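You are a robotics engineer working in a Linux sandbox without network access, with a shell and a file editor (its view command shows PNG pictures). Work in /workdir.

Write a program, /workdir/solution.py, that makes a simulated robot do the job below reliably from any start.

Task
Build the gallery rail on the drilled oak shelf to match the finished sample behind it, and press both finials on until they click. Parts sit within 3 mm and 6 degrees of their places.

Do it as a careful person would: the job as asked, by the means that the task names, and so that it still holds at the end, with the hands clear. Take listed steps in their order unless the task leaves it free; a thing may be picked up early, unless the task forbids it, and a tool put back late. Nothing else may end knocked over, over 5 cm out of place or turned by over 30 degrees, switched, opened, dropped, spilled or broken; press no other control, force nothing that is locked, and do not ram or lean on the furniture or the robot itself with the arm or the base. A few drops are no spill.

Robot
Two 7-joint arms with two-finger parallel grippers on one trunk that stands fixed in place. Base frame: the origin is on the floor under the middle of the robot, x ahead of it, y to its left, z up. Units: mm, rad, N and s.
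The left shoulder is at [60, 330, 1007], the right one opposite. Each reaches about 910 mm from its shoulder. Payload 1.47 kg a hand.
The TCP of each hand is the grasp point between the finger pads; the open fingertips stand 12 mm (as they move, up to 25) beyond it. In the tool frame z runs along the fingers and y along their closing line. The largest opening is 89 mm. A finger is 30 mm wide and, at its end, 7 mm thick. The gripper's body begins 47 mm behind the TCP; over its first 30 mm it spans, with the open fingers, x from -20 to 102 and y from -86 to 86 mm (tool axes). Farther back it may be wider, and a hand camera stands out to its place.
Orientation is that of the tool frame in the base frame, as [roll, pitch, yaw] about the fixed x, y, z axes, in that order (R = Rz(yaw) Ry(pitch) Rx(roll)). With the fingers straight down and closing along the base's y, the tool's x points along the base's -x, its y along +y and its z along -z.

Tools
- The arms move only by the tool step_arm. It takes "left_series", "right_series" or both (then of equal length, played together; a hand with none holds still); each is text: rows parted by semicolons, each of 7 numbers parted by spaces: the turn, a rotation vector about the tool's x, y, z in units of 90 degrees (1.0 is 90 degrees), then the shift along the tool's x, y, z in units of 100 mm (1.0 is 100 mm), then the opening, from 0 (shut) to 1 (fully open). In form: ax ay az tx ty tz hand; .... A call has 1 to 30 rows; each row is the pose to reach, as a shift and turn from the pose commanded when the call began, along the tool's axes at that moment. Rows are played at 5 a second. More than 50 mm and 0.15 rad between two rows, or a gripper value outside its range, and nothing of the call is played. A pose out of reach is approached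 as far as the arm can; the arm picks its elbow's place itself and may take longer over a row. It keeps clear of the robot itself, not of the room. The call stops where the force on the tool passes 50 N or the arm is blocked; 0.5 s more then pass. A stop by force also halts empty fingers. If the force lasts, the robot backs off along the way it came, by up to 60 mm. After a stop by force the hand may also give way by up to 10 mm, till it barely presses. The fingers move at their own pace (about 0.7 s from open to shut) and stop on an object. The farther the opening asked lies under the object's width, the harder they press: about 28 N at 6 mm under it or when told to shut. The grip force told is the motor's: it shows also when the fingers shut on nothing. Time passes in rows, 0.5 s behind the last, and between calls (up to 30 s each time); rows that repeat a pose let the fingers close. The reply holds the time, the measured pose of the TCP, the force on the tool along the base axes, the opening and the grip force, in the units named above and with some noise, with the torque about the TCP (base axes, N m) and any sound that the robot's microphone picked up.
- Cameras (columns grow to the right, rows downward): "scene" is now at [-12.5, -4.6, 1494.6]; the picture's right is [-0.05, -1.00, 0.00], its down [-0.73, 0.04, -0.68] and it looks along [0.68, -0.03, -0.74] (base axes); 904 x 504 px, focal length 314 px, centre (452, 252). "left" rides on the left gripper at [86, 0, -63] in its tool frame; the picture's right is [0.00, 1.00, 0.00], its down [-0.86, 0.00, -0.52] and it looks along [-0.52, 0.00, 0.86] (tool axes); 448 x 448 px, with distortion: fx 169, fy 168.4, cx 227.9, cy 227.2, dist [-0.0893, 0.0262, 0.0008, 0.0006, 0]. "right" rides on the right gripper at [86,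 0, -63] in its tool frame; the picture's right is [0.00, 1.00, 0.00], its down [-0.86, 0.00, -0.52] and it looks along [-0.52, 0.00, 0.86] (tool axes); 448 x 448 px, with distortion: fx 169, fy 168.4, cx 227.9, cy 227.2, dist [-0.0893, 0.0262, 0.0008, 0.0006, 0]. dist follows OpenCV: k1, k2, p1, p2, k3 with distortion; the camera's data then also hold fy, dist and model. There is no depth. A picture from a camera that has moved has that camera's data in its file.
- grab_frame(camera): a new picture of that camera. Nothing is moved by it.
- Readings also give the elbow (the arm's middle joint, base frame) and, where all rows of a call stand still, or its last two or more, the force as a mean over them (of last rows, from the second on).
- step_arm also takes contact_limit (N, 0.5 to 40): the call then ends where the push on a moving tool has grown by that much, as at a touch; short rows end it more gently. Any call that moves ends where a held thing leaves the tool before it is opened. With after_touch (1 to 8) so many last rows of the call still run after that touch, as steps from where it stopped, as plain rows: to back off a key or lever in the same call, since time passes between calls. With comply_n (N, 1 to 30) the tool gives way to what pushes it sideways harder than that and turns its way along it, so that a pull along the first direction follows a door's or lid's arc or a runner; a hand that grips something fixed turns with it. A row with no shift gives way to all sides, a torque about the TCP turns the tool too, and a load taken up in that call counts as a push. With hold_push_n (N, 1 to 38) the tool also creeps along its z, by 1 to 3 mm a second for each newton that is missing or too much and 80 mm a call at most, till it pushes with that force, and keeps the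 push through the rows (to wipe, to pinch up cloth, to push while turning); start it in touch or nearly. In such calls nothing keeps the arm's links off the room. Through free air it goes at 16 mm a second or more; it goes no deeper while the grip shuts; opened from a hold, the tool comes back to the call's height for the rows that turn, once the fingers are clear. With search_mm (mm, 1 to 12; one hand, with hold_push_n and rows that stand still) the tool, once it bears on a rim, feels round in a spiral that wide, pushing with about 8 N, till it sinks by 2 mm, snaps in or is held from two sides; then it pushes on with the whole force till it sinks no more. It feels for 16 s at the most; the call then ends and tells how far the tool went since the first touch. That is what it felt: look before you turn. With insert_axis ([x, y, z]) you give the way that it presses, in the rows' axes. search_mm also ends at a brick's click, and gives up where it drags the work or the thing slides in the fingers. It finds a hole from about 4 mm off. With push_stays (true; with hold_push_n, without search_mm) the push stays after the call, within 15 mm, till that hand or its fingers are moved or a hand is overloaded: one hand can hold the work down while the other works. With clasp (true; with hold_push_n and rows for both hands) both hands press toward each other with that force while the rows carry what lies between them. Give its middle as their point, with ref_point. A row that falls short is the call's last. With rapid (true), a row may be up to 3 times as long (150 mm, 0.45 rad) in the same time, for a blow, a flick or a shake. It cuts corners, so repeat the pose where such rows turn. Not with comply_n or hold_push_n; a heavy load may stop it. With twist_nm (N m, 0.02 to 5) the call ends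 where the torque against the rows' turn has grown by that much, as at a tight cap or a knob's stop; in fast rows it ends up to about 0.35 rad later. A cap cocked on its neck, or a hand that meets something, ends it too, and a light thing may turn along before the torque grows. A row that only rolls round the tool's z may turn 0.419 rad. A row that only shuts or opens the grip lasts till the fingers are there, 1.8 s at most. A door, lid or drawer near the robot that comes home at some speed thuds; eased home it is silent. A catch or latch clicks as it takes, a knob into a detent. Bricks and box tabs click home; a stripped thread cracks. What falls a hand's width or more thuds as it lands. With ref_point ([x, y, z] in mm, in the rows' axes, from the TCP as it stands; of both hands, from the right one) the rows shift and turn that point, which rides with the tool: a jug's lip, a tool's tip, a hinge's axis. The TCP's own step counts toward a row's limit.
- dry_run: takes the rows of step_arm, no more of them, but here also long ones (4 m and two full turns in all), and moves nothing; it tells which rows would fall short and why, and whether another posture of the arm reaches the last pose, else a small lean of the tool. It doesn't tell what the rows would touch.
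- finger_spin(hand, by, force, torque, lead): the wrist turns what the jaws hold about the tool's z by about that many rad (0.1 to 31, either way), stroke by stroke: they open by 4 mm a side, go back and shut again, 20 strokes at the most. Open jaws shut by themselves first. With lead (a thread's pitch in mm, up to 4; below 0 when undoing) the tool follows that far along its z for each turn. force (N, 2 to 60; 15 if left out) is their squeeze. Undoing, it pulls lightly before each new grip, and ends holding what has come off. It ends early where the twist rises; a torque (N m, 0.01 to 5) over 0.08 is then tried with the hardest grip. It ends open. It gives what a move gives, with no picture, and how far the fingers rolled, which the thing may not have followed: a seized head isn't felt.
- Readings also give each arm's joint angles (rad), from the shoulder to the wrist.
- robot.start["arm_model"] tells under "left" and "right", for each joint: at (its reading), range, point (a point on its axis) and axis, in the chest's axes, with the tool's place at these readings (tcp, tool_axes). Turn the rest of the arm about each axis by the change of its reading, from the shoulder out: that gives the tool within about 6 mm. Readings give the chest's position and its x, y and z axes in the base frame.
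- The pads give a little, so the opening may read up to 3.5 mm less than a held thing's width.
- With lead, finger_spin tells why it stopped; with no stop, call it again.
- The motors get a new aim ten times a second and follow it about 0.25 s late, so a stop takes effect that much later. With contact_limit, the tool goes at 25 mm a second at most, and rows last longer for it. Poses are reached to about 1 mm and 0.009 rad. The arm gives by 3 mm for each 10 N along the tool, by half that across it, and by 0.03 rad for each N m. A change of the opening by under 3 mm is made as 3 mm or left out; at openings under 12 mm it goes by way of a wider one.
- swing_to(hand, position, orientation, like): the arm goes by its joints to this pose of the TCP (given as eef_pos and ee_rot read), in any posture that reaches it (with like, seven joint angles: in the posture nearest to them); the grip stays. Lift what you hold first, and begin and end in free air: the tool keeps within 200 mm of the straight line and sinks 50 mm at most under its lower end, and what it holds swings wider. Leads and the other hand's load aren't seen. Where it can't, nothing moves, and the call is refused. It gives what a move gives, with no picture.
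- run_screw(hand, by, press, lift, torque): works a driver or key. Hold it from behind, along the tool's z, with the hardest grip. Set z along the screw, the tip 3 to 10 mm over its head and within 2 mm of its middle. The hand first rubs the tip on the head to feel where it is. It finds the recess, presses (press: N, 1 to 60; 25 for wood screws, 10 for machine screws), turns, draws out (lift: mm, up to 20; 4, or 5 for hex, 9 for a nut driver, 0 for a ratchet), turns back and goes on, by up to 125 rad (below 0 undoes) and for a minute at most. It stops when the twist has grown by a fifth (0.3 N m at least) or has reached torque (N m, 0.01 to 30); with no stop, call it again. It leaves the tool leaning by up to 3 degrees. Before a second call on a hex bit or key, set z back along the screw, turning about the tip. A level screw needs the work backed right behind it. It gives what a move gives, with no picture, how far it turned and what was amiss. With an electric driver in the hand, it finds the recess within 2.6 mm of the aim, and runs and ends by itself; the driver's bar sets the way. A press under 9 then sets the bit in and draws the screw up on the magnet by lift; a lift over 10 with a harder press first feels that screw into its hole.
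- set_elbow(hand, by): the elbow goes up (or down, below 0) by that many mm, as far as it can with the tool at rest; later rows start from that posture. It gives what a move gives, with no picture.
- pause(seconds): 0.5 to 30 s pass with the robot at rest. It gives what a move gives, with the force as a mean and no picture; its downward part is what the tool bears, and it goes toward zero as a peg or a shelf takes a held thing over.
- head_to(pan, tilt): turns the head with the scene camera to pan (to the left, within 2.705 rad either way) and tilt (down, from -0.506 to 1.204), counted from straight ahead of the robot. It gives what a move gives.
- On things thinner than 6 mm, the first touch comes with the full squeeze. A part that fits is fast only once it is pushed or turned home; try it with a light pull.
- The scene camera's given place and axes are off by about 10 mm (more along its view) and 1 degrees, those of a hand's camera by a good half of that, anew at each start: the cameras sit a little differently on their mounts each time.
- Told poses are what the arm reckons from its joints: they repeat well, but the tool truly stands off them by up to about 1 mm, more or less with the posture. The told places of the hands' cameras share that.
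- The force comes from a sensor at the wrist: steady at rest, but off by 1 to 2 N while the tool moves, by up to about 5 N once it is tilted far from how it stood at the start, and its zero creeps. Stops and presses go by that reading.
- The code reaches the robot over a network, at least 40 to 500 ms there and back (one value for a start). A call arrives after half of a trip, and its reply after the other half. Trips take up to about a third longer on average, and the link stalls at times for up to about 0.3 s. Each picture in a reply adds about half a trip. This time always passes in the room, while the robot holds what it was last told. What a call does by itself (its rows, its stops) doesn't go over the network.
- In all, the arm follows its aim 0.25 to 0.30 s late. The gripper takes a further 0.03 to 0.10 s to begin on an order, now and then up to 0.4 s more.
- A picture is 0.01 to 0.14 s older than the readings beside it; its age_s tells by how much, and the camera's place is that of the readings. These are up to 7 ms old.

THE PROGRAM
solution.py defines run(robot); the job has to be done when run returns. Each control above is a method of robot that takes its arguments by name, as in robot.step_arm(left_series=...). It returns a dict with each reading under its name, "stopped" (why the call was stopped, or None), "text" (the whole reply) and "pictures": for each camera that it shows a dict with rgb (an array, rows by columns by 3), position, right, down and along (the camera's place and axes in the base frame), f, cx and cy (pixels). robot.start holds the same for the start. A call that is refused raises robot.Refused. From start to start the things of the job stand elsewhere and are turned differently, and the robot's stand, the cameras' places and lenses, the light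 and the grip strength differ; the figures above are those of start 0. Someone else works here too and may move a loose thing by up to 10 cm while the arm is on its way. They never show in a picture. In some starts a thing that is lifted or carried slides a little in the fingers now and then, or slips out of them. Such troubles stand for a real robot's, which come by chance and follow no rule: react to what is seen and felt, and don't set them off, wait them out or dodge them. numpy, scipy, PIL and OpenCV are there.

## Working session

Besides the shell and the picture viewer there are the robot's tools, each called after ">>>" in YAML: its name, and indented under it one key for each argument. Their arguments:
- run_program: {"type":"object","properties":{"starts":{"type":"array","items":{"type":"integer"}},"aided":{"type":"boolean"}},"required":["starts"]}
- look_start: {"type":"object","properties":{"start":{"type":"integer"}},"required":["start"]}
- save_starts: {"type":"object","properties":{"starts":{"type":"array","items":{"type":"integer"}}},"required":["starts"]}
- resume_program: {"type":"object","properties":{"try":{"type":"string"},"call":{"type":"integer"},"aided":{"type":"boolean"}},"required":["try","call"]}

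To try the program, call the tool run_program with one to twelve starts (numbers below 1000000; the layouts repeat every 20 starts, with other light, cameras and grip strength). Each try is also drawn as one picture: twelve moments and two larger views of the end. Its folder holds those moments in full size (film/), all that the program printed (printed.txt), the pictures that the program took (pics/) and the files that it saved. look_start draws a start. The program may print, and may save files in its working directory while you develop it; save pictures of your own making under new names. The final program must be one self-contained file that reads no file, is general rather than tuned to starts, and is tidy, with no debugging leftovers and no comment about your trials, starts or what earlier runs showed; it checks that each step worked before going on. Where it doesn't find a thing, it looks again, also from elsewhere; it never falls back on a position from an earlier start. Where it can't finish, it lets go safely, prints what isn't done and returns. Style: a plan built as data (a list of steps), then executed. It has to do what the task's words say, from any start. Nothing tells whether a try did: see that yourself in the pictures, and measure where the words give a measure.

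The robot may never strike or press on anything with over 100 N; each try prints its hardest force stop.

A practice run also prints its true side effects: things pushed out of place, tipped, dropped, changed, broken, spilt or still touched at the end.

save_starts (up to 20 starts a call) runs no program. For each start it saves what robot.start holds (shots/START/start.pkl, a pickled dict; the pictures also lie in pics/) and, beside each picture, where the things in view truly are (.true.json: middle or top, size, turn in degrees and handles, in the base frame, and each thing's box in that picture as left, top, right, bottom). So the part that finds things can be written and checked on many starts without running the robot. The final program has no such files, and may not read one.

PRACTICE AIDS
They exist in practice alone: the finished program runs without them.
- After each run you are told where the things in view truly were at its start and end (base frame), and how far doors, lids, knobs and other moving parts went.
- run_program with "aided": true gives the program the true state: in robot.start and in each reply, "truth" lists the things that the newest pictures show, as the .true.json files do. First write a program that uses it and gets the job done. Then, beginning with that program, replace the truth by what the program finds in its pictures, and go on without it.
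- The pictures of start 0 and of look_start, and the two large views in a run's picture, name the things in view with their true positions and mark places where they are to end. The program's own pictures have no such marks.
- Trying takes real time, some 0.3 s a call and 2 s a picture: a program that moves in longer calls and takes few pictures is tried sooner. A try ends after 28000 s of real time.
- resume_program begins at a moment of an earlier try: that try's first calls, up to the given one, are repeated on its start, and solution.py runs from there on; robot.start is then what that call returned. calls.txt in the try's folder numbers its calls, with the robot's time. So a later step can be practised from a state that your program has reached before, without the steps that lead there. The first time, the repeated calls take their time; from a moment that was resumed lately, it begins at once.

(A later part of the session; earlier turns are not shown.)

```bash
cd /workdir; ls; ls dev dev/src; wc -l dev/src/*; cat dev/make.sh; cat dev/shim.py
```

```text
dev
pics
runs
shots
solution.py
start0
dev:
ba0.py
ba1.py
lib0.py
lib1.py
m1.py
m2.py
m3.py
make.sh
o1.py
o2.py
o3.py
o4.py
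o5.py
off.py
rect.py
shim.py
src
t_collect.py
v.png
v2.png
view.py
vis0.py
z.py

dev/src:
10_base.py
20_parts.py
30_arm.py
40_vision.py
50_grips.py
60_bench.py
70_work.py
90_run.py
   75 dev/src/10_base.py
  139 dev/src/20_parts.py
  156 dev/src/30_arm.py
  160 dev/src/40_vision.py
   60 dev/src/50_grips.py
  167 dev/src/60_bench.py
  209 dev/src/70_work.py
   28 dev/src/90_run.py
  994 total
#!/bin/bash
cd /workdir
if [ "$1" = final ]; then cat dev/src/*.py | grep -v '#D$' > solution.py; else cat dev/src/*.py dev/shim.py $1 > solution.py; fi
python -c "import ast;ast.parse(open('solution.py').read())" && wc -l solution.py


# ======================= dev shim =======================
import pickle as _pk, time as _time
np.set_printoptions(precision=2, suppress=True, linewidth=170)
class _Log:
    def __init__(s, robot):
        s._r = robot; s.start = robot.start; s.Refused = robot.Refused; s.n = 0; s.last = robot.start; s.calls = 0; s.truth = robot.start.get('truth'); s.moves=[]
    def __getattr__(s, name):
        f = getattr(s._r, name)
        def g(**kw):
            d = f(**kw); s.calls += 1
            if d.get('truth') is not None: s.truth = d['truth']
            if name == 'grab_frame':
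                st = {k: v for k, v in s.last.items() if k not in ('pictures', 'truth', 'arm_model')}
                _pk.dump({'pictures': d['pictures'], 'state': st, 'truth': d.get('truth'), 'calls': s.calls}, open('v%03d.pkl' % s.n, 'wb')); s.n += 1
            elif 'left_eef_pos' in d:
                s.last = d
                s.moves.append((s.calls, name, kw, {k: v for k, v in d.items() if k not in ('pictures', 'arm_model')}))
                extra = {k: v for k, v in d.items() if not k.startswith(('left', 'right', 'chest', 'head', 'time', 'text', 'pictures', 'truth', 'stopped'))}
                if extra: print('   [%d t=%.0f] extra' % (s.calls, d['time']), extra)
            return d
        return g
    def dump(s): _pk.dump(s.moves, open('moves.pkl', 'wb'))
_LOG=[None]
_oi=_Log.__init__
def _ni(s,r): _oi(s,r); _LOG[0]=s
_Log.__init__=_ni
def note(*a):
    L=_LOG[0]
    a=[('%.2f'%x if isinstance(x,(float,np.floating)) else x) for x in a]
    if L is None: print(*a); return
    with open('log.txt','a') as f: print('[c%d v%d t%.0f]'%(L.calls,L.n,L.last['time']),*a,file=f)
```

```bash
cd /workdir; cat dev/src/10_base.py dev/src/20_parts.py dev/src/30_arm.py
```

```text
"""Builds the gallery rail on the drilled shelf and presses both finials home.

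Lengths are in mm, angles in degrees and forces in N. A pose is a 4 x 4 matrix.
"""
import itertools
from collections import namedtuple

import cv2
import numpy as np
from scipy import ndimage
from scipy.optimize import least_squares
from scipy.spatial.transform import Rotation

inv, norm = np.linalg.inv, np.linalg.norm


class Trouble(Exception):
    """A step did not work out."""


# ---------------------------------------------------------------- poses

def frame(position=(0, 0, 0), yaw=0.0, lean=0.0, roll=0.0):
    pose = np.eye(4)
    pose[:3, :3] = Rotation.from_euler("ZXY", [yaw, roll, -lean], degrees=True).as_matrix()
    pose[:3, 3] = position
    return pose


def tool(position=(0, 0, 0), yaw=0.0, lean=0.0, roll=0.0):
    """Fingers down, camera on the side of yaw; lean tips the fingers that way."""
    return frame(position, yaw, lean, roll) @ np.diag([1.0, -1.0, -1.0, 1.0])


def tool_angles(pose):
    yaw, roll, pitch = Rotation.from_matrix(pose[:3, :3] * [1, -1, -1]).as_euler("ZXY", degrees=True)
    return np.array([yaw, -pitch, roll])


def nudge(step):
    """The pose of a shift and a rotation vector."""
    pose = frame(step[:3])
    pose[:3, :3] = Rotation.from_rotvec(step[3:], degrees=True).as_matrix()
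    return pose


def steps_of(pose):
    return np.r_[pose[:3, 3], Rotation.from_matrix(pose[:3, :3]).as_rotvec(degrees=True)]


def raised(pose, height):
    return frame((0, 0, height)) @ pose


def place(pose, points):
    """Points carried by one pose or by a stack of poses."""
    return points @ np.swapaxes(pose[..., :3, :3], -1, -2) + pose[..., None, :3, 3]


def heading(vector):
    return np.degrees(np.arctan2(vector[1], vector[0]))


def wrap(angle):
    return (angle + 180) % 360 - 180


def unit(vectors):
    return vectors / (norm(vectors, axis=-1, keepdims=True) + 1e-9)


def dot(a, b):
    return np.sum(a * b, axis=-1, keepdims=True)


# ---------------------------------------------------------------- the parts

RING = np.stack([np.cos(np.arange(24) * np.pi / 12), np.sin(np.arange(24) * np.pi / 12)], axis=1)


def corners(box):
    return np.array(list(itertools.product(*np.transpose(box))), float)


def along_loop(loop, spacing):
    """Evenly spaced points along a closed line, and its direction at each."""
    sides = np.roll(loop, -1, axis=0) - loop
    ends = np.cumsum(norm(sides, axis=1))
    stations = np.arange(spacing / 2, ends[-1], spacing)
    side = np.searchsorted(ends, stations)
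    tangents = unit(sides[side])
    return loop[side] + sides[side] - (ends[side] - stations)[:, None] * tangents, tangents


def crosses(eye, points, boxes, margin=0.0, reach=np.inf):
    """Which lines of sight from the eye through the points meet a box; reach 1 ends them at the points."""
    grown = boxes + [[-margin], [margin]]
    times = (grown[:, :, None] - eye) / (points - eye + 1e-9)
    enter, leave = times.min(axis=1).max(axis=-1), times.max(axis=1).min(axis=-1)
    return ((enter < leave) & (leave > 0) & (enter < reach)).any(axis=0)


class Turned:
    """A part from the lathe, as convex pieces of (height, radius); height 0 is the face that it stands on."""
    round = True

    def __init__(self, name, width, pieces):
        self.name, self.width = name, width
        self.pieces = [np.array([(*(r * spoke), h) for h, r in piece for spoke in RING]) for piece in pieces]
        self.boxes = np.array([[piece.min(axis=0), piece.max(axis=0)] for piece in self.pieces])
        self.corners = np.vstack([piece[::6] for piece in self.pieces])
        self.foot, self.top = self.corners[:, 2].min(), self.corners[:, 2].max()
        self.radius = self.corners[:, 0].max()
        self.skin = np.vstack([piece[::3] for piece in self.pieces])

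    def outline(self, eye):
        """Points of the outline seen from the eye, the outline's direction there, and which are hole rims."""
        ahead = unit([0, 0, self.top / 2] - eye)
        right = unit(np.cross(ahead, [0.3, 0.5, 0.1]))
        axes = np.stack([right, np.cross(right, ahead)], axis=1)

        def flat(points):
            return np.float32(100 * (points - eye) @ axes / dot(points - eye, ahead))

        loops = [piece[cv2.convexHull(flat(piece), returnPoints=False)[:, 0]] for piece in self.pieces]
        points, tangents = [], []
        for loop in loops:
            own, directions = along_loop(loop, 1.2)
            others = [flat(other) for other in loops if other is not loop]
            beside = flat(own + 0.5 * unit(np.cross(directions, eye - own)))
            free = [all(cv2.pointPolygonTest(other, tuple(spot.tolist()), False) < 0 for other in others)
                    for spot in beside]
            points.append(own[free])
            tangents.append(directions[free])
        points = np.vstack(points)
        return points, np.vstack(tangents), np.zeros(len(points), bool)


class Plank:
    """A flat part, as boxes; holes are the middles of their upper rims."""
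    round = False

    def __init__(self, name, boxes, holes=(), bore=3.3):
        self.name, self.boxes, self.holes = name, np.array(boxes, float), np.array(holes, float)
        self.corners = np.vstack([corners(box) for box in self.boxes])
        self.foot, self.top = self.corners[:, 2].min(), self.corners[:, 2].max()
        self.width = np.ptp(self.corners[:, 1])
        rims = [along_loop(corners(box)[[1, 5, 7, 3]], 4.0) for box in self.boxes]
        self.skin = np.vstack([points for points, _ in rims])
        rims += [along_loop(hole + np.c_[bore * RING[::-1], np.zeros(24)], 1.0) for hole in self.holes]
        self.points, self.tangents = (np.vstack(part) for part in zip(*rims))

    def outline(self, eye):
        """As for a turned part, but only the upper edges, which stay sharp in any light."""
        in_hole = np.arange(len(self.points)) >= len(self.skin)
        beside = self.points + np.cross(self.tangents, [0, 0, 0.6])
        keep = ~np.where(in_hole, crosses(eye, self.points, self.boxes, -0.2, 1.0), crosses(eye, beside, self.boxes))
        return self.points[keep], self.tangents[keep], in_hole[keep]


PEG_BODY, RAIL_HEIGHT, SHELF_HEIGHT, RACK_HEIGHT = 46.0, 14.0, 21.0, 18.0
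TENON = [(-10, 2.3), (-9, 3.1), (0, 3.1)]
SPINDLE_HALF = [TENON, [(0, 6.5), (7, 6.5)], [(7, 5.5), (10, 5.5), (11, 4.6)]]
SPINDLE = Turned("spindle", 13.0, SPINDLE_HALF + [[(PEG_BODY - h, r) for h, r in piece] for piece in SPINDLE_HALF]
                 + [[(11, 4.6), (15, 5.8), (20, 7.25), (23, 7.5), (26, 7.25), (31, 5.8), (35, 4.6)]])
POST = Turned("post", 20.0, [TENON, [(0, 10), (PEG_BODY, 10)], [(PEG_BODY, 3.1), (58, 3.1), (69, 3.1), (70, 2.3)]])
FINIAL = Turned("finial", 19.0, [[(0, 9), (3.5, 9), (5.5, 7.5)],
                                 [(5, 7.2), (9, 8.9), (13, 9.3), (17, 8.5), (21, 5.9), (23.5, 2.3)]])
SHORT_RAIL = Plank("short rail", [[(-72, -10, 0), (-51.6, 10, 7)], [(-51.6, -10, 0), (72, 10, 14)]],
                   [(-62, 0, 7), (0, 0, 14), (60, 0, 14)], 3.6)
LONG_RAIL = Plank("long rail", [[(-190, -10, 0), (190, 10, 14)]],
                  [(x, 0, 14) for x in (-180, -108, -36, 36, 108, 180)], 3.6)
SHELF = Plank("shelf", [[(-80, -200, -19), (80, 200, 0)]],
              [(-62, y, 0) for y in (-180, -108, -36, 36, 108, 180)]
              + [(x, y, 0) for x in (0, 60) for y in (-180, 180)])
RACK_HOLES = [(x, y, 0) for x in (-24, 24) for y in (-72, -36, 0, 36, 72)]
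RACK = Plank("rack", [[(-42, -100, -RACK_HEIGHT), (42, 100, 0)]], RACK_HOLES + [(0, -92, 0), (0, 92, 0)])


class Thing:
    """A part and where it is: local is its pose on the thing or in the hand that carries it, if any."""

    def __init__(self, kind, local, carrier=None):
        self.kind, self.local, self.carrier = kind, local, carrier

    @property
    def pose(self):
        return self.carrier.pose @ self.local if self.carrier else self.local

    def put(self, pose, carrier):
        self.local, self.carrier = inv(carrier.pose) @ pose if carrier else pose, carrier

    @property
    def middle(self):
        return place(self.pose, np.array([[0, 0, (self.kind.foot + self.kind.top) / 2]]))[0]


def fingertip(gap):
    """How far the fingertips stand beyond the TCP."""
    return np.sqrt(55 ** 2 - (gap / 2 - 9) ** 2) - 29.9


def hand_boxes(gap):
    """The fingers, then the rest of the hand, as boxes in the tool frame."""
    half, tip = gap / 2, fingertip(gap)
    finger = np.array([[(-15, half, tip - 12), (15, half + 7, tip)], [(-15, half, tip - 42), (15, half + 15, tip - 12)],
                       [(-15, half + 2, tip - 55), (15, half + 30, tip - 42)],
                       [(-15, half + 2, -50), (15, max(58, half + 42), tip - 55)]])
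    other = np.sort(finger * [1, -1, 1], axis=1)
    body = [[(-28, -56, -100), (34, 56, -47)], [(-45, -58, -290), (45, 58, -100)],
            [(-61, -22, -130), (-28, 22, -84)], [(74, -17, -106), (117, 17, -68)]]
    return np.vstack([finger, other, body])


# ---------------------------------------------------------------- the arms

FULL_GAP = 88.7
UPPER_ARM, FOREARM, ELBOW_KINK = 297.7, 351.2, np.radians(12.75)
WRIST_ALONG, WRIST_ACROSS = 247.0, 76.0
AT_EASE = [-0.3, -0.3, 0.0, 2.3, 0.0, 1.1, -0.3]


class Arm:
    """One arm, with the pose that it was last told (aim) and the one that it reports (pose)."""

    def __init__(self, robot, side):
        self.robot, self.side = robot, side
        self.sign = 1 if side == "left" else -1
        self.shoulder = np.add(robot.start["chest position"], robot.start["arm_model"][side]["point"][0])
        self.offset = np.zeros(3)
        self.read(robot.start)
        self.aim, self.gap, self.load, self.parked = self.pose, FULL_GAP, None, False
        picture = robot.start["pictures"][side]
        camera = frame(picture["position"])
        axes = np.transpose([picture["right"], picture["down"], picture["along"]])
        camera[:3, :3] = Rotation.from_matrix(axes).as_matrix()
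        self.mount = inv(self.pose) @ camera

    def read(self, reply):
        self.reply = reply
        self.pose = frame(reply[self.side + "_eef_pos"] + self.offset)
        self.pose[:3, :3] = Rotation.from_euler("xyz", reply[self.side + "_ee_rot"]).as_matrix()
        self.opening = reply[self.side + "_opening"]
        self.force = np.array(reply[self.side + "_ft_force"])

    def bearing(self, point):
        return heading(point - self.shoulder)

    def posture(self, poses):
        """Spare reach, bend of the wrist and turn of the last joint at a stack of poses, elbow up."""
        along = poses[..., :3, 2]
        flange = poses[..., :3, 3] - WRIST_ALONG * along - self.shoulder
        outward = across = unit(flange - dot(flange, along) * along)
        for _ in range(3):
            wrist = flange - WRIST_ACROSS * across
            length, line = norm(wrist, axis=-1, keepdims=True), unit(wrist)
            cosine = (length ** 2 + FOREARM ** 2 - UPPER_ARM ** 2) / (2 * length * FOREARM)
            droop = np.arccos(np.clip(cosine, -1, 1)) + ELBOW_KINK
            forearm = np.cos(droop) * line + np.sin(droop) * unit(line * line[..., 2:] - [0, 0, 1])
            sideways = forearm - dot(forearm, along) * along
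            across = unit(sideways)
        bend = np.degrees(np.arctan2(norm(sideways, axis=-1), dot(forearm, along)[..., 0]))
        bend = np.where(dot(across, outward)[..., 0] > 0, bend, -bend)
        turn = np.degrees(np.arctan2(dot(across, poses[..., :3, 1]), dot(across, poses[..., :3, 0])))
        return UPPER_ARM + FOREARM - length[..., 0], bend, turn[..., 0]

    def strain(self, poses):
        """0 where the arm is at ease; 1 and more where it cannot be relied on."""
        spare, bend, turn = self.posture(poses)
        return (np.maximum(0, (25 - spare) / 20) ** 2 + np.maximum(0, (28 - bend) / 14) ** 2
                + np.maximum(0, (abs(turn) - 140) / 28) ** 2)

    def follow(self, poses, gap=None, stride=45.0, rest=0, **options):
        """Moves through the poses in straight lines; tells whether the last one was reached unstopped."""
        self.gap, self.parked = self.gap if gap is None else gap, False
        rows, last = [], self.aim
        for pose in poses:
            step = steps_of(inv(last) @ pose)
            count = int(np.ceil(max(norm(step[:3]) / stride, norm(step[3:]) / 7.5, 0.1)))
            rows += [last @ nudge(step * (i + 1) / count) for i in range(count)]
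            last = pose
        rows += [last] * rest
        for first in range(0, len(rows), 30):
            batch = rows[first:first + 30]
            numbers = [np.r_[step[3:] / 90, step[:3] / 100, self.gap / FULL_GAP]
                       for step in (steps_of(inv(self.aim) @ row) for row in batch)]
            series = "; ".join(" ".join(f"{value:.5f}" for value in row) for row in numbers)
            self.read(self.robot.step_arm(**{self.side + "_series": series}, **options))
            self.aim = batch[-1].copy()
            if self.reply["stopped"]:
                self.aim[2, 3] = self.pose[2, 3]
            miss = steps_of(inv(self.aim) @ self.pose)
            astray = norm(miss[:3]) > 4 or norm(miss[3:]) > 2
            if astray:
                self.aim = self.pose
            if astray or self.reply["stopped"]:
                return False
        return True

    def rise(self, height, **options):
        return self.follow([raised(self.aim, height)], **options)

    def grip(self, gap):
        self.follow([self.aim], gap, rest=3)

    def travel(self, goal, floor, gap=None):
        """Goes to a pose with fingers and load kept above the height floor on the way."""
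        ends = []
        for pose in (self.aim, goal):
            angles, bearing = tool_angles(pose), self.bearing(pose[:3, 3])
            angles[0] = bearing + wrap(angles[0] - bearing)
            ends.append(np.r_[pose[:3, 3], angles])
        change = ends[1] - ends[0]
        count = int(np.ceil(max(norm(change[:3]) / 44, norm(change[3:]) / 7.3, 1)))
        lowest = np.array([[-15, 0, 25], [15, 0, 25], [-60, 0, -85], [100, 0, -70]])
        if self.load:
            lowest = np.vstack([lowest, place(self.load.local, self.load.kind.corners)])
        way = []
        for i in range(count + 1):
            x, y, z, yaw, lean, roll = ends[0] + change * i / count
            choices = np.array([tool((x, y, z), yaw, lean * share, roll) for share in np.linspace(1, 0, 11)])
            choices[:, 2, 3] += np.maximum(0, floor - place(choices, lowest)[..., 2].min(axis=1))
            cost = self.strain(choices) + np.linspace(0, 1, 11) ** 2
            way.append(choices[np.argmin(cost) if 0 < i < count else 0])
        if not self.follow(way + [goal], gap, rest=1):
            raise Trouble(f"the {self.side} arm did not get where it was sent")
        self.aim = self.aim @ nudge(0.4 * steps_of(inv(self.aim) @ self.pose))

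    def park(self, floor):
        """Draws the hand back to its own side and puts the joints at ease."""
        if self.parked:
            return
        self.rise(max(0, floor + 80 - self.pose[2, 3]))
        position = self.shoulder + [370, 120 * self.sign, -20]
        self.read(self.robot.swing_to(hand=self.side, position=position.tolist(), orientation=[np.pi, 0, 0],
                                      like=AT_EASE))
        self.aim, self.parked = self.pose, True

    def settle(self, goal, point, within=0.4, yaw_within=1.0):
        """Comes down to a pose, and again until a point of the tool frame is over its place.

        The arm lands on a coarse grid that shifts with each move, so only the axes that are off are moved.
        """
        self.follow([goal])
        for _ in range(10):
            miss = (place(self.pose, point[None]) - place(goal, point[None]))[0] * [1, 1, 0]
            turn = steps_of(self.pose @ inv(goal))[5]
            off, askew = abs(miss) > within, abs(turn) > yaw_within
            if not (off.any() or askew):
                return
            again = self.aim.copy()
            again[:3, :3] = frame(yaw=-0.7 * turn * askew)[:3, :3] @ again[:3, :3]
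            again[:3, 3] -= 0.7 * miss * off
            away = again.copy()
            away[:3, :3] = frame(yaw=1.3 * np.sign(turn) * askew)[:3, :3] @ away[:3, :3]
            away[:3, 3] += 2.6 * np.sign(miss) * off + [0, 0, 2]
            self.follow([away, again])

    def eye(self, position, yaw, lean):
        """The pose that puts the camera at a place, drawn in toward the shoulder as far as need be."""
        pose = tool(position, yaw, lean)
        pose[:3, 3] -= pose[:3, :3] @ self.mount[:3, 3]
        while self.posture(pose)[0] < 15:
            pose[:2, 3] -= 5 * unit(pose[:2, 3] - self.shoulder[:2])
        return pose

    def look(self):
        return View(self, self.robot.grab_frame(camera=self.side)["pictures"][self.side])
```

```bash
cd /workdir; cat dev/src/40_vision.py dev/src/50_grips.py
```

```text
# ---------------------------------------------------------------- seeing

class View:
    """A picture from a hand's camera, balanced so that the table is grey and wood is red minus blue."""

    def __init__(self, arm, picture):
        self.arm, self.tool, self.lens = arm, arm.pose, picture
        self.hand = hand_boxes(arm.opening)[:9]
        rgb = cv2.GaussianBlur(np.float32(picture["rgb"]), (0, 0), 0.7)
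        pixels = rgb[::4, ::4].reshape(-1, 3)
        bright = pixels.max(axis=1)
        grey = pixels[(np.ptp(pixels, axis=1) < 0.25 * bright) & (bright > 30) & (bright < 200)]
        self.rgb = rgb * np.float32(80 / np.median(grey[:, 1]) / np.median(grey / grey[:, 1:2], axis=0))
        self.wood = self.rgb[..., 0] - self.rgb[..., 2]

    @property
    def camera(self):
        return self.tool @ self.arm.mount

    def project(self, points):
        """Pixels of points that are given in the camera's frame."""
        x, y = np.moveaxis(np.clip(points[..., :2] / np.maximum(points[..., 2:], 1e-3), -2.5, 2.5), -1, 0)
        k1, k2, p1, p2, k3 = self.lens["dist"]
        r2 = x * x + y * y
        radial = 1 + r2 * (k1 + r2 * (k2 + r2 * k3))
        column = self.lens["f"] * (x * radial + 2 * p1 * x * y + p2 * (r2 + 2 * x * x)) + self.lens["cx"]
        row = self.lens["fy"] * (y * radial + 2 * p2 * x * y + p1 * (r2 + 2 * y * y)) + self.lens["cy"]
        return np.stack([column, row], axis=-1)

    def pixels(self, points):
        return self.project(place(inv(self.camera), points))

    def shows(self, points, margin=2.0):
        """Which points lie in the picture and clear of the hand."""
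        pixels = self.pixels(points)
        inside = ((pixels > 4) & (pixels < np.array(self.wood.shape[::-1]) - 5)).all(axis=-1)
        return inside & ~crosses(self.arm.mount[:3, 3], place(inv(self.tool), points), self.hand, margin)


def sample(image, pixels):
    return cv2.remap(image, np.float32(pixels), None, cv2.INTER_CUBIC, borderMode=cv2.BORDER_REPLICATE)


Marks = namedtuple("Marks", "view points pixels normals offsets clear")


def find_edges(view, thing, pose, others, span):
    """Looks across the expected outline, span pixels to either side, for where the wood ends."""
    eye = view.camera[:3, 3]
    local, tangents, in_hole = thing.kind.outline(place(inv(pose), eye[None])[0])
    points = place(pose, local)
    keep = view.shows(points)
    for other in others:
        back = inv(other.pose)
        keep &= ~crosses(place(back, eye[None])[0], place(back, points), other.kind.boxes, 2.0,
                         np.where(in_hole, 0.97, np.inf))
    if keep.sum() < 4:
        return None
    pixels = view.pixels(points[keep])
    normals = unit(view.pixels(place(pose, (local + 0.3 * tangents)[keep])) - pixels) @ [[0, 1], [-1, 0]]
    steps = np.arange(-span - 2, span + 2.1, 0.5)
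    profiles = sample(view.wood, pixels[:, None] + steps[:, None] * normals[:, None])
    drops, steps = profiles[:, :-4] - profiles[:, 4:], steps[2:-2]
    best = 2 + np.argmax((drops * (1 - 0.4 * (steps / span) ** 2))[:, 2:-2], axis=1)
    around = best[:, None] + np.arange(-2, 3)
    peak = np.take_along_axis(drops, around, axis=1)
    slope, curve = peak @ [-2, -1, 0, 1, 2] / 10, peak @ [-2, 1, 2, 1, -2] / 7
    shift = slope / np.maximum(curve, 1e-3)
    clear = (peak[:, 2] > 7) & (abs(shift) < 1.2)
    return Marks(view, local[keep], pixels, normals, steps[best] + 0.5 * np.clip(shift, -1, 1), clear)


def fit(thing, views, others, spread, pivot=None, spans=(8, 4, 2, 2), mount_spread=None):
    """The pose at which a thing's outline meets the edges in the views, and the share of the outline that does.

    spread tells how far it may shift and turn about the pivot; with mount_spread the camera's seat is fitted too.
    """
    pivot = frame(thing.middle) if pivot is None else pivot
    arm, start, seat = views[0].arm, inv(pivot) @ thing.pose, views[0].arm.mount
    guess, share = np.zeros(7 if mount_spread is None else 13), 0.0

    def apply(values):
        if mount_spread is not None:
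            arm.mount = seat @ nudge(values[7:] * mount_spread)
        return pivot @ nudge(values[1:7] * spread) @ start

    def misses(values):
        pose, swell = apply(values), 0.3 * values[0]
        return np.concatenate([
            (dot(m.view.pixels(place(pose, m.points)) - m.pixels, m.normals)[:, 0] + swell - m.offsets)
            for m in marks])

    for span in spans:
        marks = [find_edges(view, thing, apply(guess), others, span) for view in views]
        marks = [m for m in marks if m]
        if not marks:
            break
        clear, tolerance = np.concatenate([m.clear for m in marks]), span / 4

        def residuals(values):
            error = misses(values)[clear] / tolerance
            return np.r_[np.sign(error) * np.sqrt(np.log1p(error ** 2)), values]

        guess = least_squares(residuals, guess, diff_step=None, max_nfev=15, xtol=1e-4, ftol=1e-4).x
        share = np.sum(clear * np.exp(-misses(guess) ** 2 / 2)) / max(len(clear), 25)
    return apply(guess), share


RESTING = np.array([10, 10, 1.5, 0.15, 0.15, 10])
LOOSE = np.array([10, 10, 1.0, 0.1, 0.1, 20])
AREA, CELL = np.array([[496, -640], [900, 640]]), 2.0


def best_fit(kind, poses, views, others, spread=RESTING, **options):
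    """Of several guesses at a thing's pose, the one that fits best."""
    fits = [fit(Thing(kind, pose), views, others, spread, **options) for pose in poses]
    return max(fits, key=lambda found: found[1])


def plan_view(views, height):
    """The work area from straight above, as colours; each spot comes from the views that look down on it most."""
    x, y = np.meshgrid(*(np.arange(low, high, CELL) for low, high in AREA.T), indexing="ij")
    points = np.stack([x, y, np.full_like(x, height)], axis=-1).reshape(-1, 3)
    total, weights = 0.0, 1e-12
    for view in views:
        steep = -unit(points - view.camera[:3, 3])[:, 2:]
        weight = (view.shows(points, 4.0)[:, None] * steep ** 24).reshape(*x.shape, 1)
        total = total + weight * sample(view.rgb, view.pixels(points).reshape(*x.shape, 2))
        weights = weights + weight
    return np.float32(total / weights)


def woodiness(rgb):
    return np.clip(((rgb[..., 0] - rgb[..., 2]) / (rgb[..., 0] + rgb[..., 2] + 10) - 0.06) / 0.08, 0, 1)


def blank(chart, thing, margin):
    """Wipes a thing off a chart of the work area."""
    cells = (place(thing.pose, thing.kind.corners)[:, :2] - AREA[0]) / CELL
    hull = cv2.convexHull(np.int32(np.round(cells[:, ::-1])))
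    cv2.fillConvexPoly(chart, hull, 0)
    cv2.polylines(chart, [hull], True, 0, int(2 * margin / CELL) + 1)


def match(chart, length, width):
    """Where on the chart a patch of this size stands out best: score, middle and direction."""
    size = int((np.hypot(length, width) / 2 + 14) / CELL)
    x, y = np.meshgrid(*[np.arange(-size, size + 1) * CELL] * 2, indexing="ij")
    found = []
    for yaw in np.arange(0, 180, 3 if length > 100 else 15):
        turned = (x + 1j * y) * np.exp(-1j * np.radians(yaw))
        outside = np.maximum(abs(turned.real) - length / 2, abs(turned.imag) - width / 2)
        inner, ring = (outside < -2) & (outside > -30), (outside > 3) & (outside < 11)
        scores = cv2.filter2D(chart, -1, np.float32(inner / inner.sum() - ring / ring.sum()),
                              borderType=cv2.BORDER_CONSTANT)
        cell = np.unravel_index(np.argmax(scores), scores.shape)
        found.append((scores[cell], AREA[0] + CELL * np.array(cell), yaw))
    return max(found, key=lambda entry: entry[0])


# ---------------------------------------------------------------- grips

Grip = namedtuple("Grip", "local cost")
Leg = namedtuple("Leg", "arm thing take goal leave")
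SPINS = np.array([frame(yaw=yaw) for yaw in range(0, 360, 10)])
TIPPED = 22.0


def pad_grip(kind, point, lean, depth, aside=0.0, yaw=0.0, roll=0.0):
    """The tool's pose on a part that has the point on the pads, depth behind their tips."""
    return tool(point, yaw, lean, roll) @ frame((-aside, 0, depth - fingertip(kind.width)))


def low_grip(kind, along, lean, yaw=0.0):
    """A grip on a low part, with the pads' lowest corner just above its foot."""
    tilt, side = np.radians(max(abs(lean), 1)), np.copysign(1, lean)
    inward = min(15 * np.cos(tilt), 11 / np.tan(2 * tilt))
    return frame((along, 0, 2.0), yaw) @ pad_grip(kind, (-side * inward, 0, 0), lean, 0, -15 * side)


def grips(kind, lying):
    """The ways to hold a part, each with its drawback."""
    if kind is FINIAL and lying:
        return [Grip(pad_grip(kind, (0, 0, 13), 82, 5.5, -2.5), 0.0)]
    if kind is FINIAL:
        return [Grip(low_grip(kind, 0, lean), ((lean - 10) / 35) ** 2) for lean in (0, 10, 20, 28, 35, 42)]
    if kind.round and lying:
        return [Grip(pad_grip(kind, (0, 0, 42), lean, 3.5, 9), 0.0) for lean in (68, 76)]
    if kind.round:
        point = (0, 0, 33 if kind is SPINDLE else 24)
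        return [Grip(pad_grip(kind, point, lean, 0), ((lean - 12) / 30) ** 2) for lean in (5, 12, 20, 27, 34, 41, 48)]
    places = (-30, -10, 10, 30, 50) if kind is SHORT_RAIL else range(-144, 145, 36)
    ways = list(itertools.product(places, (0, 180), (-30, -15, 0, 15, 25, 35, 45)))
    found = [Grip(low_grip(kind, x, lean, yaw), (x / 120) ** 2 + ((lean - 10) / 45) ** 2) for x, yaw, lean in ways]
    if kind is LONG_RAIL:
        found += [Grip(pad_grip(kind, (x, 0, 7), lean, 10, 0, yaw, roll), 2 + (x / 120) ** 2 + ((lean - 10) / 45) ** 2)
                  for x, yaw, lean in ways for roll in (-35, 35) if abs(lean) < 30]
    return found


def is_lying(thing):
    return thing.pose[2, 2] < 0.5


def standings(thing):
    """The poses that count as the same: a round part on its foot may be turned any way."""
    if not thing.kind.round or is_lying(thing):
        return thing.pose[None]
    origin = frame(thing.pose[:3, 3])
    return origin @ SPINS @ inv(origin) @ thing.pose


def box_distance(points, boxes):
    """How far points lie outside the nearest of some boxes."""
    nearest = np.inf
    for low, high in boxes:
        nearest = np.minimum(nearest, np.maximum(low - points, points - high).max(axis=-1))
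    return nearest
```

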